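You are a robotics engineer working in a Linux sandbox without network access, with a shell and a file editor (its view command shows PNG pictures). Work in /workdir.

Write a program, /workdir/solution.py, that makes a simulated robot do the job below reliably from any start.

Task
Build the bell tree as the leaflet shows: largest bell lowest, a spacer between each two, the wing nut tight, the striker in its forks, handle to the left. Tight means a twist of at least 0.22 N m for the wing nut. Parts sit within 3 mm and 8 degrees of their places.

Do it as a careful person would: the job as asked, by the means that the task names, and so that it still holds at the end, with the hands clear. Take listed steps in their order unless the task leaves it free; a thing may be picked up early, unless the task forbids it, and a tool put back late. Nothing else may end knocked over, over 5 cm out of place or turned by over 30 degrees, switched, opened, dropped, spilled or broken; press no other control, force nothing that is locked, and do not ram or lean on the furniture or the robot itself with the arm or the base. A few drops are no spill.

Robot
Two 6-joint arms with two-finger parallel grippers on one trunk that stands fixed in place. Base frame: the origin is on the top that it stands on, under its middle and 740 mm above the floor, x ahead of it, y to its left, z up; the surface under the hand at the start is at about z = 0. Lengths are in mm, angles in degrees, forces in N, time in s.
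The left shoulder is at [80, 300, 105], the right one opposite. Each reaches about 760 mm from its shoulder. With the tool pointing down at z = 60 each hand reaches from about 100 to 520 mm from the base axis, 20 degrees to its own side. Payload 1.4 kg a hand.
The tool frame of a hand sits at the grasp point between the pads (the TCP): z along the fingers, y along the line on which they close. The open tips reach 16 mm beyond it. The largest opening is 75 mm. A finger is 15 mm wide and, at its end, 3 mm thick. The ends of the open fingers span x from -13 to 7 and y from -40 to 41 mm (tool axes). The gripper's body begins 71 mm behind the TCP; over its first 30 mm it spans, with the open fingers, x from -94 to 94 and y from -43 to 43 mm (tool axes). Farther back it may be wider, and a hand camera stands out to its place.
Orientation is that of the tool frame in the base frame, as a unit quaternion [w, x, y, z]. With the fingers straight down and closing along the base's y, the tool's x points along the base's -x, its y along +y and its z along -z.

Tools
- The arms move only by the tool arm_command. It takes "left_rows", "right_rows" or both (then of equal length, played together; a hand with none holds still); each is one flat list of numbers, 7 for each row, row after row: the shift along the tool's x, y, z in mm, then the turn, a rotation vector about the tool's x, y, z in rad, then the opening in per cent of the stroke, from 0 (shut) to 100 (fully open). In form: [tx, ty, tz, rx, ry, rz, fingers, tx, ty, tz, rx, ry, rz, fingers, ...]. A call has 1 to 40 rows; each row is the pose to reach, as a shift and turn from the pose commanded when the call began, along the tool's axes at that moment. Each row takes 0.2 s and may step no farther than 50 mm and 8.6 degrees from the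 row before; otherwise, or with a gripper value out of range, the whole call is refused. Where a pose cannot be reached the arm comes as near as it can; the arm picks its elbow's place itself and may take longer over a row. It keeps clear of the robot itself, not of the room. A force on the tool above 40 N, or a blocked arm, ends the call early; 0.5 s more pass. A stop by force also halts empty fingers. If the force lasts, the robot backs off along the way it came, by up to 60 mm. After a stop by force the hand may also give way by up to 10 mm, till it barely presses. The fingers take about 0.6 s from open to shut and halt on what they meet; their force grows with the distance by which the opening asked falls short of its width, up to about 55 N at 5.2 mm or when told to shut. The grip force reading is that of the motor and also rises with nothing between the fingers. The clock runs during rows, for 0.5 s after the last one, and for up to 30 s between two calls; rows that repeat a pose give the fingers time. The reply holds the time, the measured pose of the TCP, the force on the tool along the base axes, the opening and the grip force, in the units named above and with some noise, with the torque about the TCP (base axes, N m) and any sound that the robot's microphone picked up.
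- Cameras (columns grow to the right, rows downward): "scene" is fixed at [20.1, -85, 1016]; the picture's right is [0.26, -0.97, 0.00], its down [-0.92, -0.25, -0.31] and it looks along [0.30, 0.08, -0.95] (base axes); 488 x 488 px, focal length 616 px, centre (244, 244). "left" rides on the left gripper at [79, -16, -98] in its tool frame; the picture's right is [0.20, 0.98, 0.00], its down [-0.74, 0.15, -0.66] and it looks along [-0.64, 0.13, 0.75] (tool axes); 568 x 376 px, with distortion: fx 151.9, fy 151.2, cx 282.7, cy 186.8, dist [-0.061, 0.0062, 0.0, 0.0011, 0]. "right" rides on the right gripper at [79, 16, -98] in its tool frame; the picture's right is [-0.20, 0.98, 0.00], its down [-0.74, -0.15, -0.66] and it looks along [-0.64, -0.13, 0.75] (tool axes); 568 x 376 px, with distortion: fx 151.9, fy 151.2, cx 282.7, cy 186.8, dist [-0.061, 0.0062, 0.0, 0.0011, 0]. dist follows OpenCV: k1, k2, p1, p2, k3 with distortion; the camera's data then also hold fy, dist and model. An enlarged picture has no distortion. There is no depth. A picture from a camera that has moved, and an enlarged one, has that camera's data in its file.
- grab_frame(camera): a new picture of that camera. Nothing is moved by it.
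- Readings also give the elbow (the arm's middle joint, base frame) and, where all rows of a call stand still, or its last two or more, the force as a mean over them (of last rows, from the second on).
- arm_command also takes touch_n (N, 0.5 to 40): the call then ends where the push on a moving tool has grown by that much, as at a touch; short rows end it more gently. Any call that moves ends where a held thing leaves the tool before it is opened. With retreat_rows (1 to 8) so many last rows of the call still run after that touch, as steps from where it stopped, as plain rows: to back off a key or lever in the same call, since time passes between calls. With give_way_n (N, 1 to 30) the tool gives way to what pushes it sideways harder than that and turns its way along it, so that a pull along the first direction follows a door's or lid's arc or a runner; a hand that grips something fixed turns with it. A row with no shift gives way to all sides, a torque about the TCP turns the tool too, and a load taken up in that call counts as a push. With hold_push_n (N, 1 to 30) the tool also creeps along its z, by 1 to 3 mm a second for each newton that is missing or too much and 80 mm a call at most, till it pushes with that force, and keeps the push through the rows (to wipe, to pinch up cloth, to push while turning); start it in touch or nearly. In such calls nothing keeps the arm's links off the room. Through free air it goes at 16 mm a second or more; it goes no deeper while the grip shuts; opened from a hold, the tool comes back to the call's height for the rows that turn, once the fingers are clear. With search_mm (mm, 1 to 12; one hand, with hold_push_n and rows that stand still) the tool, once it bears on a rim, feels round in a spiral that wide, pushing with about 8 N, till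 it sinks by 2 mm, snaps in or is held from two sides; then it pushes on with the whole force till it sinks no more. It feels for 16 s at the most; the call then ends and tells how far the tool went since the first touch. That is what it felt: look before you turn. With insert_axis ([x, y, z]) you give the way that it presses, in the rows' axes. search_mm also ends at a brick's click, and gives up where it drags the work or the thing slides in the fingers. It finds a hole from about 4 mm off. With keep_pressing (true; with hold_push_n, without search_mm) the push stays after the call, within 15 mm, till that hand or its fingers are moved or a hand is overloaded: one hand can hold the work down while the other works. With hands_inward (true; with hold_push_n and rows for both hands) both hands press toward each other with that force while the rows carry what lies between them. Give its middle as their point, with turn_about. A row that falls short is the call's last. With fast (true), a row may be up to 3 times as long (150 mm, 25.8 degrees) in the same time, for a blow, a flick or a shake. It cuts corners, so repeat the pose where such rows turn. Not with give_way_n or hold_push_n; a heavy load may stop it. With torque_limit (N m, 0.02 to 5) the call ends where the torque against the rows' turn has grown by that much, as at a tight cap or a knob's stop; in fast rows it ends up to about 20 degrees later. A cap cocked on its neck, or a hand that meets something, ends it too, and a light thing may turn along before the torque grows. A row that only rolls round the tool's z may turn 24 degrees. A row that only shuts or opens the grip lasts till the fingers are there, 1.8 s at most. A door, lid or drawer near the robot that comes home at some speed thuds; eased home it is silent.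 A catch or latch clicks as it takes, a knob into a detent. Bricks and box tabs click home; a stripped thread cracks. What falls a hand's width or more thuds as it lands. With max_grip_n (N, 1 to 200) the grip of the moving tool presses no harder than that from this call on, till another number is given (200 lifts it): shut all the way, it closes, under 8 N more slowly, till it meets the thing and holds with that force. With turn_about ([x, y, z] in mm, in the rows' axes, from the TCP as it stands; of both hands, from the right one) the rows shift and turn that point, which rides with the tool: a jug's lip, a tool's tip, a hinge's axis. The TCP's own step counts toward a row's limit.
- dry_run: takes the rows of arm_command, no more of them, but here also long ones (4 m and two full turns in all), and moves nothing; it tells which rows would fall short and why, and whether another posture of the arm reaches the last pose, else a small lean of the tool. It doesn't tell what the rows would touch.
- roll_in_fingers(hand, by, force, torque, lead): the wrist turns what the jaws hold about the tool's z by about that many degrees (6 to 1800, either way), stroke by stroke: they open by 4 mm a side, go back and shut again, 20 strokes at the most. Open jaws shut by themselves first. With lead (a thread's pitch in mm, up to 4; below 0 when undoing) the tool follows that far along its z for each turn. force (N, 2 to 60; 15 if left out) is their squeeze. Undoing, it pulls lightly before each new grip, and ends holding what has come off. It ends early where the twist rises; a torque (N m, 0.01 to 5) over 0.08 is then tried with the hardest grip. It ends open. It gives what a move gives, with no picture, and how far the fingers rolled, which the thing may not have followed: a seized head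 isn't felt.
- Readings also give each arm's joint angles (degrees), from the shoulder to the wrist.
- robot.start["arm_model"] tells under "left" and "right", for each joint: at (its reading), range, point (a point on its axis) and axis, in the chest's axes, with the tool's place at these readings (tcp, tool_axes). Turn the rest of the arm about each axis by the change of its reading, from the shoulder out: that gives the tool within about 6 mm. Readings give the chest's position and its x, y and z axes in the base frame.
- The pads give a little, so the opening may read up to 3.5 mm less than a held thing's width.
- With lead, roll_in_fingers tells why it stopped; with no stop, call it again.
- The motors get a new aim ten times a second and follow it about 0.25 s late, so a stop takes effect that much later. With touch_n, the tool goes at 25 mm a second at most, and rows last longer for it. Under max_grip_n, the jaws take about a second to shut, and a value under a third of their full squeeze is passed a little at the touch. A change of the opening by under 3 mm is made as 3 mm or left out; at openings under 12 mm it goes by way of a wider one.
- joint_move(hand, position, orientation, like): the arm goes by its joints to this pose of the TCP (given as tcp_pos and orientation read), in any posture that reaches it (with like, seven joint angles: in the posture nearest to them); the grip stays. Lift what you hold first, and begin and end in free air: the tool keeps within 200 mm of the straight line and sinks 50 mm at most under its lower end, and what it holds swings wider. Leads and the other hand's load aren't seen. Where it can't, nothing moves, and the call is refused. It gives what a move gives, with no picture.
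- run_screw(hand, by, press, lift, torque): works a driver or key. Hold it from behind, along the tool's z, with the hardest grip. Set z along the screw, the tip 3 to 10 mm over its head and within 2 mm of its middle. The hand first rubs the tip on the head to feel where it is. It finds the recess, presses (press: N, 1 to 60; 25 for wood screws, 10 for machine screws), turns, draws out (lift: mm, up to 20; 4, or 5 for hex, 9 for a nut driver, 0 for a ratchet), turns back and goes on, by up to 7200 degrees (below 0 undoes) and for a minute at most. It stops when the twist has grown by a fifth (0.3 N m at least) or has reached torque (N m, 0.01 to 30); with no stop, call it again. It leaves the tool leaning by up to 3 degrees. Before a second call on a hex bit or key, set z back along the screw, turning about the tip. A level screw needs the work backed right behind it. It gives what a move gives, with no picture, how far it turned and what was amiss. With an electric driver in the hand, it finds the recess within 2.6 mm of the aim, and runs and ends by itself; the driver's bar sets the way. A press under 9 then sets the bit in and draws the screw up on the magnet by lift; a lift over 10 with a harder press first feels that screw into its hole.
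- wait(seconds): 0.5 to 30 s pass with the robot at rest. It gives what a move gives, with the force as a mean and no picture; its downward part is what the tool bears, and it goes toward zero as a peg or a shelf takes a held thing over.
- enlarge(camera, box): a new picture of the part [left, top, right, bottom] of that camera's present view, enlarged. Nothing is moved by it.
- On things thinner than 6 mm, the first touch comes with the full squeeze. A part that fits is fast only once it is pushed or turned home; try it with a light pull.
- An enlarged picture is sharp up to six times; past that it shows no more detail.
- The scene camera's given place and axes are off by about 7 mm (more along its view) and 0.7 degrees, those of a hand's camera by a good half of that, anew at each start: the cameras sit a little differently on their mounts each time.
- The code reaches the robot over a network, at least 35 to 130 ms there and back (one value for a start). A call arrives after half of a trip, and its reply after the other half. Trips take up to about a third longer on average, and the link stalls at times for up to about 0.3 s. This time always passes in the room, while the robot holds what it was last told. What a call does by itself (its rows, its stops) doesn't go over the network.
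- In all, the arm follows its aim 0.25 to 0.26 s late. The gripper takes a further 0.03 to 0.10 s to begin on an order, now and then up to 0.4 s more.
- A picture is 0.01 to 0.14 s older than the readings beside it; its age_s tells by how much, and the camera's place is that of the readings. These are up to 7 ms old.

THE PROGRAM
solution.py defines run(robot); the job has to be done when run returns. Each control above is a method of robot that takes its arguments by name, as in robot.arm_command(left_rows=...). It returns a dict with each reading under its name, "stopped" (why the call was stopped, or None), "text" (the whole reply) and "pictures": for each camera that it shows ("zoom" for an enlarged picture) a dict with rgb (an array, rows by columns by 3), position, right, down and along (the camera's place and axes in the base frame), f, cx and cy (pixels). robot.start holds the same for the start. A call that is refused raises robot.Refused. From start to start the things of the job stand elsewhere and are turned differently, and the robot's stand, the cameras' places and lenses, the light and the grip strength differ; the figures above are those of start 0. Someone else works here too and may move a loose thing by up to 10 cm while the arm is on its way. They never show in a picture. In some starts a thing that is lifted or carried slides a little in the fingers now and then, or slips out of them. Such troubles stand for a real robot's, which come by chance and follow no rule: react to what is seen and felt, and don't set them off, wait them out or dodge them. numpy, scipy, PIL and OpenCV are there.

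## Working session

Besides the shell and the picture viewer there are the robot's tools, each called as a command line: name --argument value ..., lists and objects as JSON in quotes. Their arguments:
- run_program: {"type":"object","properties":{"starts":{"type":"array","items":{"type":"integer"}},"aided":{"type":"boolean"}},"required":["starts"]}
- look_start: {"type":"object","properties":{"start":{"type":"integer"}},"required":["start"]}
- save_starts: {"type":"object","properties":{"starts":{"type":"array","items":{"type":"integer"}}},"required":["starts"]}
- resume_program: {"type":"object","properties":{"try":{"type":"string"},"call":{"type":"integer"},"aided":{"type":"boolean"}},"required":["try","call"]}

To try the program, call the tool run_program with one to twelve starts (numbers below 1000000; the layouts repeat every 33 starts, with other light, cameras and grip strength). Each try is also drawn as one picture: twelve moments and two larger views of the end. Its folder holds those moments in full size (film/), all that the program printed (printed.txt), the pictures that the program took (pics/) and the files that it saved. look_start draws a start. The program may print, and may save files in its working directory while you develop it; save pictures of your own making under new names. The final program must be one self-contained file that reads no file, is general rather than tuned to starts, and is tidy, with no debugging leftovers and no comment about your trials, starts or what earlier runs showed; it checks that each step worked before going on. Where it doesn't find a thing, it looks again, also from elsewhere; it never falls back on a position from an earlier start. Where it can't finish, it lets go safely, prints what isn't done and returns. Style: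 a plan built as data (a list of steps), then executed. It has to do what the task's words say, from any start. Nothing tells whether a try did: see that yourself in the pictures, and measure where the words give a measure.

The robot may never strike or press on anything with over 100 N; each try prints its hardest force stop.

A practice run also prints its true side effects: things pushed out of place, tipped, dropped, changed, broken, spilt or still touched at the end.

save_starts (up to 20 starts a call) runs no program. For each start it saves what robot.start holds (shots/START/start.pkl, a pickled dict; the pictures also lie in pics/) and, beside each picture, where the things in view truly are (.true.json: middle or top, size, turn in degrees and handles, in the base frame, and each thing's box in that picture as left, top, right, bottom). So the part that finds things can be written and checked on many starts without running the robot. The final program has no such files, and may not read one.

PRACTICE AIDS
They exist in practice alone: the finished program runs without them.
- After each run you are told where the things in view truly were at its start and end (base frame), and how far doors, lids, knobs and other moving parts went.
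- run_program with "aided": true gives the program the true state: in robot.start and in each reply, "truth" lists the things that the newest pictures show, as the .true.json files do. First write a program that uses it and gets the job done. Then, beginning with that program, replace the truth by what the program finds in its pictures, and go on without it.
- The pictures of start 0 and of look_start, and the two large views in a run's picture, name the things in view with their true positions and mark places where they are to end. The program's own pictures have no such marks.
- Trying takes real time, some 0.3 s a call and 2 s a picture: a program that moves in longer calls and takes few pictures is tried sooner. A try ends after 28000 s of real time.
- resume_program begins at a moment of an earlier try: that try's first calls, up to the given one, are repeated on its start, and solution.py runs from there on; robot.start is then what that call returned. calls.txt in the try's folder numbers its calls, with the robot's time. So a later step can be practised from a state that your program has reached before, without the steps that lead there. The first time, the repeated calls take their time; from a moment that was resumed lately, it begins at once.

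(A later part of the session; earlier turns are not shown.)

```bash
cd /workdir && cat src/j_ways.py src/e_arm.py
```

```text
# ---------------------------------------------------------------- ways to take a part and to bring it somewhere

HOVER = 45.0
WIDE = 62.0
NUT_START = 174.0
STRIKER_PLACE = np.array([-7.5, FORK_Y, FORK_FLOOR + 3])
PAD = np.array([(x, 0, z) for z in np.arange(-8, 16.1, 0.5) for x in np.linspace(5, -6.1 - 0.89 * (16 - z), 24)])


def pinch(point, depth, heading, lean):
    """The tool's pose with a point between the middles of the pads, and their lowest corner depth mm under it."""
    R = aim(heading, lean)
    pad = PAD @ R.T
    chord = pad[np.abs(pad[:, 2] - pad[:, 2].min() - depth) < 0.5]
    return Pose(point - (chord.min(0) + chord.max(0)) / 2, R)


def heading_of(tool):
    return bearing(tool.R[:, 1]) - 90


class Grasp:
    """A way for an arm to take a part: by a point of it where it has some width, at a turn from its own direction.

    A hand that is banked to one side, or that has the nut by the tips of its wings, holds only well enough to move it.
    """

    def __init__(self, arm, point, depth, width, turned, lean, bank):
        self.arm, self.point, self.depth, self.width = arm, point, depth, width
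        self.turned, self.lean, self.bank = turned, lean, bank
        self.opening = width + (12 if bank else 19)
        self.firm = width < 40 and not bank

    def pose(self, part, height=0.0):
        """The tool's pose at the part, or at a height on the way to it; a banked hand comes along its fingers."""
        point = part.pose(self.point)
        heading = self.turned + (part.pose.yaw if part.upright else bearing(part.pose.R[:, 2]))
        tool = pinch(point, self.depth, heading, self.lean).turned(turn(self.bank * rot_z(heading) @ X), point)
        return tool.shifted(0.4 * self.width * abs(sin(self.bank)) * Z - height * tool.R[:, 2] if self.bank else height * Z)

    def held(self, part):
        return self.pose(part).inverse() @ part.pose


def all_grasps(arm, part, banks):
    turns, leans = (0, 180), (-34, -24, -12, 0, 15, 25, 30, 35, 40, 45, 50, 55)
    if part.kind == 'striker':
        holds, leans = [(x * X, 5.5, 15 if x < -45 else 5) for x in (-76, -58, 0, 15, 62)], (-25, -10, 5, 20, 35)
    elif not part.upright:
        above = part.pose(16.5 * Z)[2] - part.world()[:, 2].min()
        holds, leans = [(16.5 * Z, above - 1, 42) if part.kind == 'nut' else (5 * Z, 5, 19)], (-40, -32, -15, 15, 34, 42)
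    elif part.kind == 'nut':
        holds = [(5.5 * Z, 3.5, 2 * HUB_RADIUS)]
    else:
        holds, turns = [((part.neck + 4.5) * Z, 3, 2 * SPACER_RADIUS)], range(0, 360, 10)
    return [Grasp(arm, *hold, *angles) for hold in holds for angles in itertools.product(turns, leans, banks)]


def on_rod(stand, part, held, heading, height):
    """The tool's pose, at a heading, with the part that it holds round the rod and its seat at a height."""
    tool = Pose(ROD + Z * (height - part.seat)) @ held.inverse()
    return stand @ tool.turned(rot_z(heading - stand.yaw - heading_of(tool)), ROD)


def in_forks(stand, held, roll, above=0.0):
    return stand @ Pose(STRIKER_PLACE + above * Z, rot_x(roll)) @ held.inverse()


def ease(space, poses, least=5.0):
    """How well an arm can take some poses, by the room and by the joints' freedom; None where it cannot."""
    room, spare = 14.0, 18.0
    for pose in poses:
        room = min(room, space.room_at(pose, 2.5 if space.arm.part else 5))
        if room < least:
            return None
        spare = min(spare, joint_room(space.arm.solve(pose)))
    return room + 0.5 * spare


def best_of(choices):
    """The best of some (merit, choice), leaving out those without a merit; (None, None) if none is left."""
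    return max((pair for pair in choices if pair[0] is not None), key=lambda pair: pair[0], default=(None, None))


def longest_run(values, good):
    runs = [list(run) for passes, run in itertools.groupby(values, good) if passes]
    return max(runs, key=len, default=[])


class Planner:
    """Chooses grasps and places by the room that the arms have. Nothing moves here."""

    def __init__(self, bench):
        self.bench = bench
        self.failures = []

    def space(self, arm, opening, **options):
        """An arm's room. A hand that already holds a part may use up the allowance for its sitting askew."""
        space = self.bench.space(arm, opening, other=parked(self.bench.other(arm)), **options)
        space.hand[:, 3] -= 3 * bool(arm.part)
        return space

    def headings(self, arm, step):
        outward = bearing(self.bench.stand.pose(ROD) - arm_base(arm.hand))
        return outward + step * np.arange(-(100 // step), 100 // step + 1)

    def grasps(self, part, banks=(0,)):
        """The grasps for which there is room, with their merits, the best first."""
        found, others = [], np.array(self.bench.solids(but=part))
        for arm in self.bench.workers():
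            spaces = {}
            for grasp in all_grasps(arm, part, banks):
                if grasp.opening not in spaces:
                    spaces[grasp.opening] = self.space(arm, grasp.opening, but=part)
                pose = grasp.pose(part)
                merit = ease(spaces[grasp.opening], [pose, grasp.pose(part, HOVER), grasp.pose(part, HOVER / 2)])
                if merit is not None:
                    sight = np.linspace(grasp.pose(part, HOVER)(arm.mount.p), part.pose(grasp.point), 9)
                    merit += min(gaps_to(others, sight).min(), 8) + min(spaces[grasp.opening].berth(pose) - 20, 0)
                    merit -= max(size(pose.p - arm_base(arm.hand)) - 450, 0) / 50
                    merit -= sum(8 * np.exp(-(pose_gap(pose, failed) / 30) ** 2) for failed in self.failures)
                    found.append((merit, grasp))
        return sorted(found, key=lambda pair: -pair[0])

    def accepted(self, grasp, part):
        """Whether the arm will go to a grasp; it is asked where the hand comes near the robot's body."""
        pose, arm = grasp.pose(part), grasp.arm
        inward = 5 * unit((arm_base(arm.hand) - pose.p) * [1, 1, 0])
        return self.space(arm, grasp.opening).berth(pose) > 30 or not any(
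            arm.refuses(grasp.pose(part, height).shifted(inward)) for height in (-4, HOVER / 2, HOVER))

    def rod_way(self, arm, part, held, opening):
        """The merit and (heading, drop) of the best way to let a held part down the rod."""
        stand = self.bench.stand
        tight, roomy = self.space(arm, opening - 19, but=part), self.space(arm, opening, but=part, rod=False)

        def poses(heading, drop):
            heights = stand.level() + drop, ROD_TOP + part.seat + 22, (stand.level() + ROD_TOP) / 2
            return [on_rod(stand.pose, part, held, heading, height) for height in heights]

        headings = self.headings(arm, 10)
        for drop in (3, 6, 10, 15, 20, 26, 32, 39, 46):
            merit, heading = best_of((ease(roomy, poses(heading, drop)), heading) for heading in headings
                                     if tight.room_at(poses(heading, drop)[0], 1) > 4.5)
            if merit is not None:
                return merit - 0.3 * drop, (heading, drop)
        return None, None

    def nut_way(self, arm, part, held, opening):
        """The merit and (first heading, last heading) of the best way to start a held nut on the thread."""
        space, stand = self.space(arm, opening, but=part, rod=False), self.bench.stand.pose
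        arc = longest_run(self.headings(arm, 10), lambda heading: ease(
            space, [on_rod(stand, part, held, heading, height) for height in (NUT_START - 8, ROD_TOP + 22)]))
        return (min(len(arc), 11) * 2.0, (arc[-1], max(arc[0], arc[-1] - 120))) if len(arc) > 5 else (None, None)

    def fork_way(self, arm, part, held, opening):
        """The merit and the roll of the best way to lay the held striker in its forks, if it can be with an edge up."""
        space, stand = self.space(arm, opening - 9, but=part), self.bench.stand.pose
        ways = [(ease(space, [in_forks(stand, held, roll, above) for above in (0, 20, HOVER)]), roll)
                for roll in range(-50, 51, 10)]
        return best_of((merit and merit - 15 * (abs(roll) != 30), roll) for merit, roll in ways)

    def way(self, arm, part, held, opening):
        return {'nut': self.nut_way, 'striker': self.fork_way}.get(part.kind, self.rod_way)(arm, part, held, opening)

    def direct(self, part, known):
        """The merit and the best grasp with which a part can go straight to its place; known keeps the ways."""
        choices = []
        for merit, grasp in self.grasps(part) if part.upright else []:
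            key = grasp.arm, grasp.lean, grasp.point[0], grasp.turned * (part.kind == 'striker')
            if key not in known:
                known[key] = self.way(grasp.arm, part, grasp.held(part), grasp.opening)[0]
            choices += [(merit + known[key], grasp)] if known[key] else []
        choices.sort(key=lambda choice: -choice[0])
        return next((choice for choice in choices if self.accepted(choice[1], part)), (None, None))

    def free_spots(self, part):
        """Free spots of the table, those first that are handy to the arm that is nearest to the stand."""
        bench = self.bench
        spots = block(np.arange(120, 620, 30), np.arange(-480, 481, 30), [10])
        room = gaps_to(np.array(bench.solids(but=part) + ROBOT_SOLIDS), spots).min(1) - max(part.width, 40) / 2
        foot = min((arm_base(arm.hand) for arm in bench.workers()), key=lambda foot: size(foot - bench.stand.pose(ROD)))
        merit = (np.minimum(room, 50) - np.abs(np.linalg.norm((spots - foot)[:, :2], axis=1) - 330) / 3
                 - np.linalg.norm(spots - part.pose.p, axis=1) / 10)
        usable = (room > 18) & (inside_by(bench.fence(), spots[:, :2]) > 135)
        return spots[usable][np.argsort(-merit[usable])]

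    def table_ways(self, arm, part, held, opening):
        """The tool's poses at which a held part can be set down upright, with the part as it will then rest."""
        space = self.space(arm, opening, but=part, load=carried(held, part.balls()))
        leans = sorted(range(-42, 56, 2), key=lambda lean: Pose(R=aim(0, lean) @ held.R).tilt)
        leans = [lean for lean in leans if Pose(R=aim(0, lean) @ held.R).tilt < (1.5 if part.upright else 36)] or leans[:1]
        for spot in self.free_spots(part)[:60:2]:
            for aside in (0, 45, -45, 90, -90):
                for lean in leans[::3]:
                    R = aim(bearing(spot - arm_base(arm.hand)) + aside, lean) @ held.R
                    tool = part.resting(spot, R).pose @ held.inverse()
                    tool = tool.shifted(max(1.5 - tool(PAD)[:, 2].min(), 0) * Z)
                    if ease(space, [tool, tool.shifted(HOVER * Z)], 8) and space.berth(tool) > 20:
                        yield tool, part.resting(spot, swing(R[:, 2], Z) @ R)
                        break

    def table_way(self, arm, part, held, opening, known):
        """Where to set a held part down so that it can then go straight to its place: (tool's pose, part) or None."""
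        for tool, lying in itertools.islice(self.table_ways(arm, part, held, opening), 25):
            with self.bench.supposing(part, lying.pose):
                if self.direct(part, known)[1]:
                    return tool, lying
        return None

    def detour(self, part, known, banks=(0,)):
        """A grasp with which a part can be set down where it can be taken better, or None."""
        tried = set()
        for _, grasp in self.grasps(part, banks):
            key = grasp.arm, grasp.lean, grasp.bank, grasp.point[0], grasp.turned * (part.kind == 'striker' or not part.upright)
            if key not in tried and len(tried) < 12 and self.accepted(grasp, part):
                tried.add(key)
                if self.table_way(grasp.arm, part, grasp.held(part), grasp.opening, known):
                    return grasp
        return None

    def sweep_way(self, part):
        """An arm, its pose with its lower finger beside a far part's neck, and a shift that sweeps the part nearer.

        The hand lies nearly level and is rolled, which lifts its camera off the table.
        """
        if part.kind not in ('bell', 'spacer'):
            return None
        ways, neck, others = [], part.pose(part.neck * Z), np.array(self.bench.solids(but=part))
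        for arm in self.bench.workers():
            space, outward = self.space(arm, WIDE, but=part), bearing(neck - arm_base(arm.hand))
            for aside, lean, roll in itertools.product((-28, -20, -12, -5, 5, 12, 20, 28), range(60, 81, 5), (35, 50, 65)):
                R = aim(outward + aside, lean) @ rot_z(roll * np.sign(aside))
                lower, along = -np.sign(R[2, 1]), rot_z(outward + aside) @ X
                push = rot_z(90 * np.sign(aside)) @ along
                tool = Pose(neck + 9 * along - (BOSS_RADIUS + 6) * push + Z - R @ [5, lower * WIDE / 2, 16], R)
                shift = 65 * rot_z(25 * np.sign(aside)) @ push
                path = part.pose(10 * Z) + np.linspace(0, 1, 5)[:, None] * shift
                if gaps_to(others, path).min() > max(part.width, 20) / 2 + 4:
                    merit = ease(space, [tool, tool.shifted(25 * Z), tool.shifted(shift)], 8)
                    ways.append((merit and merit + abs(aside) / 4 - lean / 5, (arm, tool, shift)))
        return best_of(ways)[1]

    def turning_way(self, part):
        """The arm, its lean and its range of headings that give the longest strokes at the nut."""
        ways, nut = [], self.bench.stand.pose(ROD + Z * (THREAD_FOOT + 8))
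        for arm, lean in itertools.product(self.bench.workers(), (25, 30, 35, 40, 45, 50)):
            space = self.space(arm, WIDE, but=part, rod=False)
            arc = longest_run(self.headings(arm, 4), lambda heading: ease(
                space, [pinch(nut + Z * rise, 5, heading, lean) for rise in (0, 8)], 8))
            if arc:
                ways.append((min(arc[-1] - arc[0], 116) - abs(lean - 30) / 4, (arm, lean, arc[0], arc[-1])))
        return best_of(ways)[1]
# ---------------------------------------------------------------- one arm: readings, moves and its camera

STROKE = 75.0
PLAY = np.array([0.4, 0.8, 0.9, 0.8, 0.6, 0.65])
ERROR_SIZES = np.array([2, 2, 2, 3, 3, 3, 20, 20, 20, 1, 1, 2, 1.5, 2.5])


class Trouble(Exception):
    """A step did not come off."""


def numbers(values):
    return [float(v) for v in np.ravel(values)]


def true_pose(hand, q, errors):
    """Where the fingers are at some readings, given the errors of the joints, the arm's foot and the gripper."""
    return Pose(errors[6:9], turn([*errors[9:11], 0])) @ tool_pose(hand, q + errors[:6]) @ Pose(errors[11:])


def pose_gap(a, b):
    """One length for how far two poses are apart, a degree counting as a millimetre."""
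    return size(np.r_[a(TIP) - b(TIP), turn_of(a.R @ b.R.T)])


class Friction:
    """How far each joint rests from its command: a sag, and a play against the way it last moved."""

    def __init__(self):
        self.state = np.c_[np.zeros(6), PLAY]
        self.spread = np.tile(np.diag([0.3, 0.15]) ** 2, (6, 1, 1))

    def lag(self, way):
        return self.state[:, 0] - way * self.state[:, 1]

    def doubt(self, sag):
        self.spread[:, 0, 0] += sag ** 2

    def learn(self, lag, way, moved):
        self.spread += np.diag([0.08, 0.02]) ** 2
        surprise = np.clip(lag - self.lag(way), -1.0, 1.0)
        for joint in np.flatnonzero(moved):
            h = np.array([1.0, -way[joint]])
            gain = self.spread[joint] @ h / (h @ self.spread[joint] @ h + 0.16 ** 2)
            self.state[joint] += gain * surprise[joint]
            self.spread[joint] -= np.outer(gain, h @ self.spread[joint])
        self.state[:, 1] = np.clip(self.state[:, 1], 0.3 * PLAY, 2 * PLAY)


class Arm:
    def __init__(self, robot, hand):
        self.robot, self.hand = robot, hand
        self.errors = np.zeros(len(ERROR_SIZES))
        self.friction = Friction()
        self.way = np.zeros(6)
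        self.sent = None
        self.part = self.held = self.grasp = None
        self.calibrated = False
        self.read(robot.start)
        self.asked_opening = STROKE
        self.lens = robot.start['pictures'][hand]
        self.mount = Pose([79.0, -16.0 * SIDE[hand], -97.7], self.reading.R.T @ camera_pose(self.lens).R)

    def read(self, reply):
        self.reply = reply
        w, x, y, z = reply[self.hand + '_orientation']
        self.reading = Pose(reply[self.hand + '_tcp_pos'], Rotation.from_quat([x, y, z, w]).as_matrix())
        coarse, fine = np.delete(reply[self.hand + '_joint angles'], 2), joints_for(self.hand, self.reading)
        self.q = fine if fine is not None and np.abs(fine - coarse).max() < 1.5 else coarse
        self.opening = reply[self.hand + '_opening']

    @property
    def pose(self):
        return self.place(self.q)

    def place(self, q):
        return true_pose(self.hand, q, self.errors)

    def solve(self, pose):
        """The readings at which the fingers have this pose, or None."""
        foot = Pose(self.errors[6:9], turn([*self.errors[9:11], 0]))
        q = joints_for(self.hand, foot.inverse() @ pose @ Pose(-self.errors[11:]))
        return None if q is None else q - self.errors[:6]

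    def line(self, start, end, step=10.0):
        """The joint path of a straight move, or None where it leaves the arm's reach."""
        count = int(np.ceil(max(size(end.p - start.p) / step, size(turn_of(end.R @ start.R.T)) / 6, 1)))
        path = [self.solve(start.towards(end, k / count)) for k in range(1, count + 1)]
        return path if min(map(joint_room, path)) > 0.5 else None

    def rows(self, commands):
        back = tool_pose(self.hand, self.sent).inverse()
        steps = [back @ tool_pose(self.hand, q) for q in commands]
        fingers = np.clip(self.asked_opening / STROKE * 100, 0, 100)
        return numbers([[*step.p, *np.radians(turn_of(step.R)), fingers] for step in steps])

    def refuses(self, pose):
        """Whether the arm would stop short of a pose to keep clear of the robot's body."""
        if self.sent is None:
            self.take_over()
        q = self.solve(pose)
        text = self.robot.dry_run(**{self.hand + '_rows': self.rows([self.q if q is None else q])})['text']
        return 'no clear posture' in text and 'other arm' not in text

    def take_over(self):
        """Command the place where the arm stands, so that the rows have a known start."""
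        self.sent, self.way = np.clip(self.q, JOINT_LOW, JOINT_HIGH), np.zeros(6)
        pose = tool_pose(self.hand, self.sent)
        x, y, z, w = Rotation.from_matrix(pose.R).as_quat()
        with contextlib.suppress(self.robot.Refused):
            self.read(self.robot.joint_move(hand=self.hand, position=numbers(pose.p), orientation=numbers([w, x, y, z]),
                                            like=numbers(np.insert(self.sent, 2, 0))))

    def divide(self, start, end, pace):
        """Even steps between two joint commands, each short enough for a row."""
        for count in itertools.count(int(np.abs(end - start).max() // 8) + 1):
            steps = np.linspace(start, end, count + 1)
            poses = [tool_pose(self.hand, q) for q in steps]
            if all(size(a.p - b.p) <= pace and size(turn_of(a.R @ b.R.T)) <= 7.5 for a, b in zip(poses, poses[1:])):
                return list(steps[1:])

    def send(self, commands, pace=45.0, hold=1, **options):
        """Play joint commands as rows of at most pace mm."""
        if self.sent is None:
            self.take_over()
        rows = [self.sent]
        for q in commands:
            rows += self.divide(rows[-1], np.clip(q, JOINT_LOW - 1.5, JOINT_HIGH + 1.5), pace)
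        rows = rows[1:] + rows[-1:] * hold
        while rows:
            turns = np.reshape(self.rows(rows[:40]), (-1, 7))[:, 3:6]
            count = 1
            while count < len(turns) and size(turns[count] - turns[count - 1]) < np.radians(8.5):
                count += 1
            self.read(self.robot.arm_command(**{self.hand + '_rows': self.rows(rows[:count])}, **options))
            self.sent, rows = rows[count - 1], rows[count:]
            if self.reply['stopped']:
                self.sent = None
                return False
        if 'out of reach' in self.reply['text'] and np.abs(self.q - self.sent).max() > 3:
            self.take_over()
        return True

    def follow(self, path, pace=45.0, hold=1, free=True, **options):
        """Go through joint readings; each command leads its joint by what the friction holds it back."""
        if self.sent is None:
            self.take_over()
        begin, turning, commands = self.q, self.q.copy(), [self.sent]
        for q in path:
            moves = (np.abs(q - turning) > 0.12) | ((q - turning) * self.way > 0)
            way = np.where(moves, np.sign(q - turning), self.way)
            lag = self.friction.lag(way)
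            if len(commands) == 1:
                commands.append(np.where(way != self.way, begin - self.friction.lag(0.8 * way), self.sent))
            turning, self.way = np.where(moves, q, turning), way
            commands.append(np.where(moves, q - lag, commands[-1]))
        done = self.send(commands[1:], pace, hold, **options)
        if done and free:
            self.friction.doubt(np.abs(self.q - begin).max() / 200)
            self.friction.learn(self.q - self.sent, self.way, (self.q - begin) * self.way > 0.4)
        return done

    def settle(self, goal, within=1.2, tries=6):
        """Nudge the joints till the fingers are at a pose; tells how far they are still off."""
        aim_q = self.solve(goal)
        for _ in range(tries if joint_room(aim_q) > -1 else 0):
            gap = pose_gap(self.pose, goal)
            if gap < within or self.sent is None:
                break
            miss = aim_q - self.q
            effect = np.array([pose_gap(self.place(self.q + step), self.pose) for step in np.diag(miss)])
            moves = effect > 0.3 * min(gap, 2 * within)
            way = np.where(moves, np.sign(miss), self.way)
            slack = self.friction.lag(way) - (self.q - self.sent)
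            change = np.where(way != self.way, 0.8 * miss - 0.8 * slack, miss + 0.04 * way)
            self.way, begin = way, self.q
            if self.send([self.sent + np.clip(change, -3, 3) * moves], hold=1):
                self.friction.learn(self.q - self.sent, way, (self.q - begin) * way > 0.2)
        return pose_gap(self.pose, goal)

    def go(self, goal, pace=30.0, within=None, **options):
        """Move the fingers along a straight line."""
        path = self.line(self.pose, goal, min(pace, 20.0))
        if path is None:
            raise Trouble(f'the {self.hand} arm cannot go straight on')
        done = self.follow(path, max(pace, 20.0), **options)
        if done and within:
            self.settle(goal, within)
        return done

    def grip(self, opening, **options):
        if self.sent is None:
            self.take_over()
        self.asked_opening = opening
        self.send([self.sent], hold=2, **options)
        return self.opening

    def relax(self):
        """Stop pressing on what the hand touches."""
        self.way = np.zeros(6)
        self.send([self.q - self.friction.lag(self.way)])

    def twist(self):
        """The torque with which something resists a clockwise turn of the hand, seen from above."""
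        return self.reply[self.hand + '_moment'][2]

    def holds(self):
        return self.grasp.width / 2 - 1 < self.opening < self.grasp.width + 4

    def load(self):
        return self.part.at(self.pose @ self.held)

    def rest(self, seconds=0.5):
        self.read(self.robot.wait(seconds=seconds))

    def camera(self):
        return self.pose @ self.mount

    def look(self, points, margin=1.15):
        """An enlarged picture that takes in some points."""
        local = self.camera().inverse()(np.atleast_2d(points))
        flat = np.clip(local[:, :2] / np.maximum(local[:, 2:], 10.0), -2.2, 2.2)
        r2 = np.minimum((flat ** 2).sum(1, keepdims=True), 5.0)
        k1, k2 = self.lens['dist'][:2]
        pixels = flat * (1 + k1 * r2 + k2 * r2 ** 2) * self.lens['f'] + [self.lens['cx'], self.lens['cy']]
        return self.picture(box_around(pixels, self.lens['rgb'].shape, margin))

    def picture(self, box=None):
        box = box or [0, 0, *self.lens['rgb'].shape[1::-1]]
        return View(self.robot.enlarge(camera=self.hand, box=box)['pictures']['zoom'], self.camera())

    def sight(self, opening):
        """A test for which points, given in the tool's frame, the camera shows past the gripper."""
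        view = View({'rgb': np.zeros((200, 300, 3)), 'f': 95, 'cx': 150, 'cy': 100}, self.mount)
        for body in gripper_bodies(opening):
            view.hide(body, 3)
        return lambda points: view.shown(view.project(points)) & (view.depth(points) > 40)

    def find_fingertips(self):
        """Set the camera's place on the hand right by where it sees the open fingertips."""
        pieces = finger_tips(self.opening)
        view = self.look(self.pose([(0, y, z) for y in (-50, 50) for z in (22, -8)]))
        view.pose = self.mount
        fits = []
        for nearer in (0, 8, -8):
            start = slide_outline(view, pieces, Pose(-nearer * self.mount.R[:, 2]), 40)
            fits.append(fit_outline([view], pieces, start, [9, 9, 9, 0.02, 0.02, 0.02], reaches=(12, 8, 5, 3, 2, 2)))
        best = max(fits, key=lambda fit: fit.count)
        if best.support > 0.8:
            self.mount = self.mount.shifted(-best.pose.p)
        return best.support > 0.8


def box_around(pixels, shape, margin):
    """A box with the picture's proportions, enlarged six times at most."""
    whole = np.array(shape[1::-1], float)
    low, high = np.clip(pixels.min(0), 0, whole), np.clip(pixels.max(0), 0, whole)
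    half = whole / 2 * np.clip(((high - low) / whole).max() * margin, 1 / 6, 1)
    middle = np.clip((low + high) / 2, half, whole - half)
    return [int(round(v)) for v in np.r_[middle - half, middle + half]]
```

```bash
cd /workdir && for s in 139 140 141 142 144 146 147 148 149 150 151; do echo "== $s"; f=runs/049_start$s/log.txt; n=$(grep -n "STEP lay" $f | head -1 | cut -d: -f1); head -$n $f | grep -E "twist|STOP|turn_nut" | tail -22 | sed -E 's/^[0-9]+ [0-9]+s +//; s/STOP.*/STOP/; s/twist //; s/ op [0-9.]+//; s/turn_nut -> /|/' | tr '\n' ';' | cut -c1-400; echo; done; cat dev/watch.py
```

```text
== 139
0.06 h -30.0;|False  ;> turn_nut right [ 353.  -165.6  175.7] 45 -31.03;0.09 h -29.2;|False  ;> turn_nut right [ 352.6 -166.7  176.1] 45 -31.03;0.03 h -30.2;|False  ;> turn_nut right [ 353.2 -165.5  175.2] 45 -31.03;0.09 h -29.9;|False  ;> turn_nut right [ 352.6 -166.3  175.1] 45 -31.03;0.17 h -29.8;|False  ;> turn_nut right [ 353.1 -164.9  174.8] 45 -31.03;0.47 h -29.4;|False  ;> turn_nut right [

== 140
0.13 h -26.1;|False  ;> turn_nut right [ 357.3 -140.2  175.9] 45 -27.16;0.05 h -26.8;|False  ;> turn_nut right [ 356.4 -138.8  174.9] 45 -27.16;0.09 h -25.9;|False  ;> turn_nut right [ 357.  -140.2  175. ] 45 -27.16;0.07 h -27.0;|False  ;> turn_nut right [ 356.8 -139.   175.4] 45 -27.16;0.07 h -25.7;|False  ;> turn_nut right [ 356.7 -140.8  174.5] 45 -27.16;STOP;|False  ;> turn_nut right [ 356.5 -

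== 141
|False  ;> turn_nut left [340.6  16.8 174.7] 50 -105.03;STOP;0.08 h -57.0;0.11 h -59.7;0.11 h -63.3;0.07 h -66.0;0.07 h -104.3;|False  ;> turn_nut left [339.2  15.8 174.1] 50 -105.03;0.24 h -103.7;|False  ;> turn_nut left [340.1  17.8 174.1] 50 -105.03;0.13 h -104.4;|False  ;> turn_nut left [339.5  16.4 174.3] 50 -105.03;0.32 h -102.3;|False  ;> turn_nut left [340.   17.1 174.3] 50 -105.03;STOP;0.

== 142
> turn_nut right [ 309.7 -201.6  174.6] 50 -30.05;0.08 h -29.7;|False  ;> turn_nut right [ 308.5 -202.5  175.1] 50 -30.05;0.11 h -28.8;|False  ;> turn_nut right [ 309.1 -202.   173.9] 50 -30.05;0.18 h -30.0;|False  ;> turn_nut right [ 309.6 -201.2  174.2] 50 -30.05;STOP;0.26 h 29.7;0.29 h 26.6;0.21 h 23.3;0.32 h 20.3;0.36 h 17.2;0.35 h 14.2;0.32 h 11.3;0.34 h 8.5;0.38 h 5.4;0.48 h 2.5;|True  ;

== 144
0.09 h -119.7;|False  ;> turn_nut left [258.4 -53.5 176.1] 50 -120.60;STOP;0.09 h -66.0;0.09 h -68.6;0.08 h -71.8;0.09 h -74.9;0.10 h -119.3;|False  ;> turn_nut left [256.  -53.5 173.8] 50 -120.60;0.21 h -119.3;|False  ;> turn_nut left [258.  -53.9 175.3] 50 -120.60;STOP;0.33 h -26.3;0.32 h -29.3;0.30 h -32.4;0.35 h -35.3;0.36 h -38.4;0.40 h -41.4;|True  ;

== 146
|False  ;> turn_nut right [ 387.9 -115.4  174.7] 45 -26.26;0.04 h -25.2;|False  ;> turn_nut right [ 387.4 -115.2  174.5] 45 -26.26;0.07 h -25.8;|False  ;> turn_nut right [ 387.5 -115.2  174.7] 45 -26.26;STOP;0.15 h -3.9;0.14 h -7.4;0.17 h -10.4;0.11 h -13.3;0.14 h -16.2;0.14 h -19.7;0.16 h -22.9;0.18 h -25.6;|False  ;> turn_nut right [ 387.2 -115.8  174.5] 45 -26.26;STOP;0.55 h -25.2;|True  ;

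== 147
0.07 h -29.6;|False  ;> turn_nut right [ 363.  -160.5  175.6] 45 -30.97;0.08 h -30.2;|False  ;> turn_nut right [ 362.1 -160.7  175.1] 45 -30.97;0.12 h -30.3;|False  ;> turn_nut right [ 362.8 -160.5  175.1] 45 -30.97;0.09 h -30.2;|False  ;> turn_nut right [ 362.4 -160.2  174.2] 45 -30.97;0.11 h -29.7;|False  ;> turn_nut right [ 363.  -160.6  174.1] 45 -30.97;0.14 h -30.3;|False  ;> turn_nut right [

== 148
0.13 h -99.4;|False  ;> turn_nut left [387.4  19.2 174.9] 50 -100.25;0.18 h -99.4;|False  ;> turn_nut left [388.4  18.9 174.9] 50 -100.25;STOP;0.21 h 7.0;0.17 h 3.9;0.24 h 1.3;0.18 h -2.1;0.24 h -4.9;0.25 h -7.8;0.24 h -10.8;0.30 h -13.8;0.31 h -16.4;0.31 h -19.6;0.40 h -22.6;0.35 h -25.6;0.45 h -28.5;0.48 h -31.5;|True  ;

== 149
0.05 h -1.1;|False  ;> turn_nut right [280.4  -8.2 175.8] 45 -2.59;0.06 h -1.4;|False  ;> turn_nut right [280.2  -7.6 175.8] 45 -2.59;0.04 h -1.3;|False  ;> turn_nut right [280.1  -8.1 175.2] 45 -2.59;0.09 h -1.5;|False  ;> turn_nut right [280.8  -7.  175.4] 45 -2.59;0.10 h -0.9;|False  ;> turn_nut right [279.6  -7.3 174.4] 45 -2.59;0.29 h -1.8;|False  ;> turn_nut right [280.2  -7.6 174.5] 45 -2.5

== 150
|False  ;> turn_nut right [ 334.9 -148.6  175.8] 45 -27.35;0.07 h -26.9;|False  ;> turn_nut right [ 334.2 -148.8  174.9] 45 -27.35;STOP;0.06 h 47.3;0.08 h 43.8;0.08 h 40.9;0.06 h 37.7;0.21 h -25.6;|False  ;> turn_nut right [ 334.6 -148.2  174.8] 45 -27.35;STOP;0.30 h 34.2;0.34 h 30.9;0.28 h 28.2;0.39 h 25.4;0.34 h 22.2;0.39 h 19.8;0.40 h 16.7;|True  ;

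== 151
0.09 h -30.6;0.09 h -33.4;0.06 h -36.1;0.07 h -75.0;|False  ;> turn_nut left [315.8 184.6 175.5] 45 -76.00;0.09 h -74.5;|False  ;> turn_nut left [316.3 183.8 174.8] 45 -76.00;0.19 h -74.8;|False  ;> turn_nut left [316.9 183.6 174.3] 45 -76.00;0.57 h -73.7;|False  ;> turn_nut left [315.9 183.9 174.6] 45 -76.00;0.55 h -74.3;|False  ;> turn_nut left [316.5 183.5 173.5] 45 -76.00;STOP;0.44 h -35.1;0.4

for n in ('fit_stand','inspect','sight_held'): watch(Bench,n,args=False)
for n in ('calibrate','find_stand','scan'): watch(Bench,n,True)
watch(Bench,'sight_near',args=False)
watch(Arm,'find_fingertips'); watch(None,'guess_leaflet',args=False); watch(None,'guess_stand')
for n in ('take','put_down','sweep','enter','find_again','recover','turn_nut'): watch(Job,n,True)
for n in ('confirm','follow_nut'): watch(Job,n)
watch(Bench,'sight_fitted',args=False); watch(Planner,'turning_way',args=False)
Grasp.__str__=lambda g:'%s lean %d turned %d bank %d at %s'%(g.arm.hand,g.lean,g.turned,g.bank,g.point)
_survey=Bench.survey
def survey(s,*a,**k):
    r=_survey(s,*a,**k); log('SURVEY',len(r),'missing',s.missing(),'stand',s.stand.pose)
    for i,v in enumerate(r): cv2.imwrite('d%04d_over%d.jpg'%(P.n,i),draw(v,[],Pose()))
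    return r
Bench.survey=survey
def pv(v): return dict(rgb=v.rgb.astype(np.uint8),p=v.pose.p,R=v.pose.R,f=v.f,c=v.centre,hidden=v.hidden)
def pp(p): return (p.kind,p.width,p.pose.p,p.pose.R)
_recognise=recognise
def recognise(view,guesses,reach):
    r=_recognise(view,guesses,reach)
    pickle.dump(dict(view=pv(view),guesses=[pp(g) for g in guesses],reach=reach,out=r and pp(r)),open('rec%04d.pkl'%P.n,'wb')); return r
_refit=refit
def refit(view,part,slack,anchor):
    f=_refit(view,part,slack,anchor)
    if sys._getframe(1).f_code.co_name=='<genexpr>': return f
    log('refit',part.kind,'moved',f.pose(anchor)-part.pose(anchor),'turn',turn_of(f.pose.R@part.pose.R.T),'%.2f/%d'%(f.support,f.count))
    pickle.dump(dict(view=pv(view),part=pp(part),slack=slack,anchor=anchor),open('refit%04d.pkl'%P.n,'wb')); return f
_near=Bench.sight_near
def near(s,arm,points):
    r=_near(s,arm,points)
    if r and arm.part: log(' seat',rot_z(r.yaw-heading_of(arm.pose))@seat_at(r,arm))
    return r
Bench.sight_near=near
_fit_near=fit_near
NEAR=[None]
def fit_near(views,stand):
    f=_fit_near(views,stand); NEAR[0]=dict(views=[pv(v) for v in views],stand=(stand.pose.p,stand.pose.R),stack=[(p.kind,p.width) for p in stand.stack],out=(f.pose.p,f.pose.R),name='near%04d.pkl'%P.n)
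    pickle.dump(NEAR[0],open(NEAR[0]['name'],'wb')); return f
_fit_far=fit_far
def fit_far(view,stand,guesses,doubt):
    f=_fit_far(view,stand,guesses,doubt)
    pickle.dump(dict(view=pv(view),stack=[(p.kind,p.width) for p in stand.stack],guesses=[(g.p,g.R) for g in guesses],doubt=doubt,out=(f.pose.p,f.pose.R),support=f.support),open('far%04d.pkl'%P.n,'wb')); return f
_adjust=adjust
def adjust(sightings):
    r=_adjust(sightings); log('adjust',len(sightings),'misfit %.1f'%r[2],r[1]); return r
_move=Job.move
def move(s,arm,goal,**k):
    _move(s,arm,goal,**k); log('move z%.0f'%goal(TIP)[2],'off',rot_z(-heading_of(goal))@(arm.pose(TIP)-goal(TIP)),'%.1f deg'%size(turn_of(arm.pose.R@goal.R.T)),'op',arm.opening,*(['seat',s.bench.stand.pose.inverse()(arm.load().pose(arm.part.seat*Z))-ROD] if arm.part and not k.get('free',1) else []),'F',np.array(arm.reply[arm.hand+'_ft_force']))
Job.move=move
_swing=Job.swing
def jswing(s,arm,centre,lean,end,step,**k):
    r=_swing(s,arm,centre,lean,end,step,**k)
    log('swing to %.0f at %.0f'%(end,heading_of(arm.pose)),r,'Mz',arm.twist(),'op',arm.opening,'F',np.array(arm.reply[arm.hand+'_ft_force']),'nut',s.nut.pose); return r
Job.swing=jswing
_twist=Arm.twist
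def twist(s):
    if sys._getframe(1).f_code.co_name!='jswing': log('twist',_twist(s),'h %.1f'%heading_of(s.pose),'op',s.opening)
    return _twist(s)
Arm.twist=twist
_feel=Job.feel_tip
def feel_tip(s,arm,stand,heading,aside):
    n=P.n; r=_feel(s,arm,stand,heading,aside)
    log('FEEL',arm.part.kind,arm,'h%.0f lean %d'%(heading,arm.grasp.lean),aside,'->',rot_z(r[0].yaw-heading)@seat_at(r[0],arm),'calls',P.n-n); return r
Job.feel_tip=feel_tip
watch(Job,'wobble',args=False)
class Pk(pickle.Pickler):
    def persistent_id(s,o):
        if o is P: return 'P'
        if isinstance(o,type) and globals().get(o.__name__) is o: return o.__name__
class Un(pickle.Unpickler):
    def persistent_load(s,i): return globals()[i]
_carry=carry_out
def carry_out(job,step,troubles):
    if SKIP:
        if step.words!=SKIP[0]: return None
        SKIP.clear()
    log('STEP',step.words)
    with open('snap%04d.pkl'%P.n,'wb') as f: Pk(f).dump((step.words,P.n,job))
    r=_carry(job,step,troubles)
    if r: log('GAVE UP',r)
    return r
SKIP=[]
_Job=Job
def new_job(robot):
    if 'scene' in robot.start.get('pictures',{}): return _Job(robot)
    path=open('/workdir/dev/resume.txt').read().strip()
    words,P.n,job=Un(open(path,'rb')).load(); SKIP.append(words)
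    k=int(path.split('start')[1].split('/')[0])%33
    robot.start=pickle.load(open(f'/workdir/shots/{k}/start.pkl','rb'))
    fresh=_Job(robot)
    for old,new in ((job,fresh),(job.bench,fresh.bench),(job.planner,fresh.planner),*zip(job.bench.arms,fresh.bench.arms)):
        for key,v in vars(new).items(): vars(old).setdefault(key,v)
    return job
_send=Arm.send
def send(s,commands,*a,**k):
    r=_send(s,commands,*a,**k)
    if not r and 'torque grew' not in s.reply['stopped']:
        log('  AT',s.pose,'q',s.q,'F',np.array(s.reply[s.hand+'_ft_force']),'op',s.opening)
        with open('stops.txt','a') as f: print(P.n,s.reply['text'],np.array(commands),file=f)
    return r
Arm.send=send
```

```bash
cd /workdir && for s in 139 140 141 146 147 149 151; do echo "== $s"; f=runs/049_start$s/log.txt; n=$(grep -n "STEP lay" $f | head -1 | cut -d: -f1); head -$n $f | grep -E " twist |STOP|turn_nut ->" | tail -24 | sed -E 's/^[0-9]+ [0-9]+s +//; s/STOP.*/STOP/; s/twist //; s/ op [0-9.]+//; s/turn_nut -> /|/; s/ h /@/' | tr -d ' ' | tr '\n' ' '; echo; done; f=runs/049_start146/log.txt; awk '$1>=905 && $1<=931' $f | cut -c1-200
```

```text
== 139
0.10@-30.4 |False 0.06@-29.8 |False 0.03@-31.0 |False 0.09@-30.2 |False 0.06@-30.0 |False 0.09@-29.2 |False 0.03@-30.2 |False 0.09@-29.9 |False 0.17@-29.8 |False 0.47@-29.4 |False STOP 0.51@79.7 0.61@77.2 |True 
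== 140
0.08@21.4 0.09@18.5 0.11@15.3 0.06@-25.7 |False 0.07@-26.9 |False STOP 0.13@-26.1 |False 0.05@-26.8 |False 0.09@-25.9 |False 0.07@-27.0 |False 0.07@-25.7 |False STOP |False STOP 0.44@-20.5 0.49@-23.7 |True 
== 141
0.10@-104.0 |False 0.13@-104.1 |False 0.08@-103.5 |False 0.13@-104.2 |False STOP 0.08@-57.0 0.11@-59.7 0.11@-63.3 0.07@-66.0 0.07@-104.3 |False 0.24@-103.7 |False 0.13@-104.4 |False 0.32@-102.3 |False STOP 0.61@-12.6 |True 
== 146
|False 0.07@-25.4 |False 0.10@-24.9 |False 0.07@-25.2 |False 0.04@-25.2 |False 0.07@-25.8 |False STOP 0.15@-3.9 0.14@-7.4 0.17@-10.4 0.11@-13.3 0.14@-16.2 0.14@-19.7 0.16@-22.9 0.18@-25.6 |False STOP 0.55@-25.2 |True 
== 147
|False 0.07@-29.9 |False STOP 0.11@-31.4 |False 0.07@-30.1 |False 0.07@-29.6 |False 0.08@-30.2 |False 0.12@-30.3 |False 0.09@-30.2 |False 0.11@-29.7 |False 0.14@-30.3 |False STOP 0.39@-14.6 0.50@-17.6 |True 
== 149
0.11@-1.8 |False 0.12@-1.8 |False 0.08@-1.1 |False 0.10@-1.4 |False 0.05@-1.1 |False 0.06@-1.4 |False 0.04@-1.3 |False 0.09@-1.5 |False 0.10@-0.9 |False 0.29@-1.8 |False STOP 0.48@75.4 0.47@72.9 |True 
== 151
STOP 0.06@-10.8 0.03@-13.6 0.08@-17.1 0.10@-20.1 STOP 0.06@-27.2 0.09@-30.6 0.09@-33.4 0.06@-36.1 0.07@-75.0 |False 0.09@-74.5 |False 0.19@-74.8 |False 0.57@-73.7 |False 0.55@-74.3 |False STOP 0.44@-35.1 0.46@-38.5 |True 
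905 1332s swing to 42 at 43 True Mz -0.03 op 61.40 F [2.5 1.4 0.4] nut <[ 387.5 -115.2  166.7] y-48 t0>
907 1334s > turn_nut right [ 387.5 -115.2  174.7] 45 -26.26
908 1340s  STOP stopped in row 18 (right hand): the torque grew by the amount asked; the commanded pose is
908 1340s  swing to -26 at -2 False Mz -0.11 op 40.90 F [0.3 0.2 1.4] nut <[ 387.5 -115.2  166.7] y-48 t0>
910 1342s  twist 0.15 h -3.9 op 40.90
911 1344s  twist 0.14 h -7.4 op 40.90
912 1345s  twist 0.17 h -10.4 op 40.90
913 1347s  twist 0.11 h -13.3 op 40.90
914 1348s  twist 0.14 h -16.2 op 40.90
915 1350s  twist 0.14 h -19.7 op 40.90
916 1351s  twist 0.16 h -22.9 op 40.90
917 1352s  swing to -26 at -26 True Mz 0.18 op 40.90 F [-1.5 -2.9  0.1] nut <[ 387.5 -115.2  166.7] y-48 t0>
917 1352s  twist 0.18 h -25.6 op 40.90
917 1352s turn_nut -> False  
920 1360s swing to 87 at 86 True Mz 0.00 op 61.70 F [-4.2  0.7 -3. ] nut <[ 387.5 -115.2  166.4] y-116 t0>
922 1360s   sight_near -> <[ 392.6 -127.1    0.4] y23 t0> 0.84/326 0.74/387 
923 1360s  sight_fitted -> <[ 387.2 -115.8  166.5] y-113 t1> 0.71/85 
923 1360s follow_nut right 18 -> None  
924 1363s swing to 87 at 87 True Mz -0.05 op 61.70 F [-3.9  0.  -1.9] nut <[ 387.2 -115.8  166.5] y-116 t0>
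925 1364s > turn_nut right [ 387.2 -115.8  174.5] 45 -26.26
926 1378s  STOP stopped in row 40 (right hand): the torque grew by the amount asked; the commanded pose is
926 1378s  swing to -26 at -24 False Mz 0.07 op 14.90 F [0.8 0.9 1.4] nut <[ 387.2 -115.8  166.5] y-116 t0>
928 1380s  twist 0.55 h -25.2 op 14.90
928 1380s turn_nut -> True  
931 1384s move z205 off [-0.3 -0.9 -2.1] 0.8 deg op 61.40 F [-1.6 -3.  -2.7]
931 1384s STEP lay the striker in its forks
931 1384s > take striker<[ 330.  -390.9    7.4] y-7 t0> right lean 35 turned 0 bank 0 at [15.  0.  0.]
```

```bash
cd /workdir && f=runs/049_start151/log.txt; awk '$1>=1020 && $1<=1070' $f | grep -v sight_near | cut -c1-170; f=runs/049_start139/log.txt; awk '$1>=1005 && $1<=1034' $f | grep -v sight_near | cut -c1-170
```

```text
1020 1514s  sight_fitted -> <[315.8 184.6 167.5] y125 t2> 0.61/81 
1020 1514s follow_nut left 18 -> None  
1021 1516s swing to -30 at -30 True Mz 0.05 op 61.60 F [-1.  -0.5 -2. ] nut <[315.8 184.6 167.5] y127 t0>
1022 1518s > turn_nut left [315.8 184.6 175.5] 45 -76.00
1023 1524s  swing to -76 at -74 True Mz 0.09 op 14.80 F [-0.2 -2.2 -0.2] nut <[315.8 184.6 167.5] y127 t0>
1023 1524s  twist 0.09 h -74.5 op 14.80
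1023 1524s turn_nut -> False  
1026 1530s swing to -7 at -7 True Mz -0.08 op 61.60 F [-0.8  0.6 -1.8] nut <[315.8 184.6 167.4] y-97 t0>
1029 1530s  sight_fitted -> <[316.3 183.8 166.8] y-91 t3> 0.88/141 
1029 1530s follow_nut left 18 -> None  
1030 1532s swing to -7 at -6 True Mz -0.02 op 61.60 F [-0.6  2.1 -1.6] nut <[316.3 183.8 166.8] y-97 t0>
1031 1534s > turn_nut left [316.3 183.8 174.8] 45 -76.00
1032 1541s  swing to -76 at -75 True Mz 0.19 op 41.00 F [-1.2 -1.1  0. ] nut <[316.3 183.8 166.8] y-97 t0>
1032 1541s  twist 0.19 h -74.8 op 41.00
1032 1541s turn_nut -> False  
1035 1548s swing to -7 at -8 True Mz -0.03 op 61.90 F [-0.6  1.5 -2.3] nut <[316.3 183.8 166.6] y-165 t0>
1038 1548s  sight_fitted -> <[316.9 183.6 166.3] y-162 t1> 0.78/91 
1038 1548s follow_nut left 18 -> None  
1039 1550s swing to -7 at -7 True Mz -0.02 op 61.90 F [-0.9  2.1 -2.2] nut <[316.9 183.6 166.3] y-165 t0>
1040 1552s > turn_nut left [316.9 183.6 174.3] 45 -76.00
1041 1558s  swing to -76 at -74 True Mz 0.57 op 14.80 F [-2.7 -2.7 -3.1] nut <[316.9 183.6 166.3] y-165 t0>
1041 1558s  twist 0.57 h -73.7 op 14.80
1041 1558s turn_nut -> False  
1044 1564s swing to -29 at -29 True Mz -0.05 op 61.90 F [2.5 1.3 2.8] nut <[316.9 183.6 166.1] y129 t0>
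1047 1564s  sight_fitted -> <[315.9 183.9 166.6] y126 t1> 0.75/100 
1047 1564s follow_nut left 18 -> None  
1048 1566s swing to -29 at -28 True Mz -0.05 op 61.90 F [1.8 0.5 1.7] nut <[315.9 183.9 166.6] y129 t0>
1049 1568s > turn_nut left [315.9 183.9 174.6] 45 -76.00
1050 1573s  swing to -76 at -74 True Mz 0.55 op 14.80 F [-1.3 -3.7 -2.7] nut <[315.9 183.9 166.6] y129 t0>
1050 1573s  twist 0.55 h -74.3 op 14.80
1050 1573s turn_nut -> False  
1053 1579s swing to -7 at -8 True Mz -0.02 op 61.60 F [-0.2  1.1 -1.5] nut <[315.9 183.9 166.4] y-97 t0>
1056 1579s  sight_fitted -> None 0.56/88 
1059 1579s  sight_fitted -> <[316.5 183.5 165.5] y127 t2> 0.81/121 
1059 1579s follow_nut left 18 -> None  cpu 2
1060 1584s swing to -31 at -30 True Mz 0.03 op 61.60 F [-1.9 -1.  -1.8] nut <[316.5 183.5 165.5] y127 t0>
1063 1587s > turn_nut left [316.5 183.5 173.5] 45 -76.00
1064 1589s  STOP stopped in row 5 (left hand): the torque grew by the amount asked; the commanded pose is n
1064 1589s  swing to -76 at -35 False Mz -0.06 op 14.80 F [-0.1  1.   0. ] nut <[316.5 183.5 165.5] y127 t0>
1066 1591s  twist 0.44 h -35.1 op 14.80
1067 1592s  twist 0.46 h -38.5 op 15.20
1067 1592s turn_nut -> True  
1070 1596s move z204 off [ 0.8 -0.4  0.4] 0.5 deg op 61.90 F [-0.4 -2.6 -1.7]
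1070 1596s STEP lay the striker in its forks
1005 1448s > turn_nut right [ 352.6 -166.3  175.1] 45 -31.03
1006 1456s  swing to -31 at -30 True Mz 0.17 op 40.90 F [-1.1 -2.5  0.4] nut <[ 352.6 -166.3  167.1] y-52 t0>
1006 1456s  twist 0.17 h -29.8 op 40.90
1006 1456s turn_nut -> False  
1009 1464s swing to 83 at 83 True Mz -0.05 op 62.00 F [-2.9  0.2 -2.4] nut <[ 352.6 -166.3  166.9] y-120 t0>
1012 1464s  sight_fitted -> <[ 353.1 -164.9  166.8] y-118 t3> 0.79/90 
1012 1464s follow_nut right 18 -> None  
1013 1467s swing to 83 at 83 True Mz 0.02 op 62.00 F [-2.4 -0.3 -1.9] nut <[ 353.1 -164.9  166.8] y-120 t0>
1015 1470s > turn_nut right [ 353.1 -164.9  174.8] 45 -31.03
1016 1481s  swing to -31 at -29 True Mz 0.47 op 14.70 F [ 0.  -4.7 -1.6] nut <[ 353.1 -164.9  166.8] y-120 t0>
1016 1481s  twist 0.47 h -29.4 op 14.70
1016 1481s turn_nut -> False  
1019 1488s swing to 38 at 38 True Mz -0.06 op 62.00 F [-2.   0.8 -2.7] nut <[ 353.1 -164.9  166.4] y-52 t0>
1022 1488s  sight_fitted -> None 0.33/53 
1025 1488s  sight_fitted -> <[ 354.  -166.3  166.9] y-8 t1> 0.87/116 
1025 1488s follow_nut right 18 -> None  cpu 2
1026 1494s swing to 82 at 82 True Mz 0.01 op 62.00 F [-2.5  1.2 -1.8] nut <[ 354.  -166.3  166.9] y-8 t0>
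1027 1495s > turn_nut right [ 354.  -166.3  174.9] 45 -31.03
1028 1496s  STOP stopped in row 4 (right hand): the torque grew by the amount asked; the commanded pose is 
1028 1496s  swing to -31 at 81 False Mz -0.50 op 40.90 F [-3.8  2.7  0.6] nut <[ 354.  -166.3  166.9] y-8 t0>
1030 1499s  twist 0.51 h 79.7 op 40.90
1031 1500s  twist 0.61 h 77.2 op 40.90
1031 1500s turn_nut -> True  
1034 1504s move z205 off [ 0.1 -1.3 -0.2] 0.3 deg op 62.00 F [-2.7  1.8 -2.2]
1034 1504s STEP lay the striker in its forks
1034 1504s > take striker<[ 459.5 -402.     6.8] y-45 t0> right lean 5 turned 0 bank 0 at [-76.  -0.  -0.]
```

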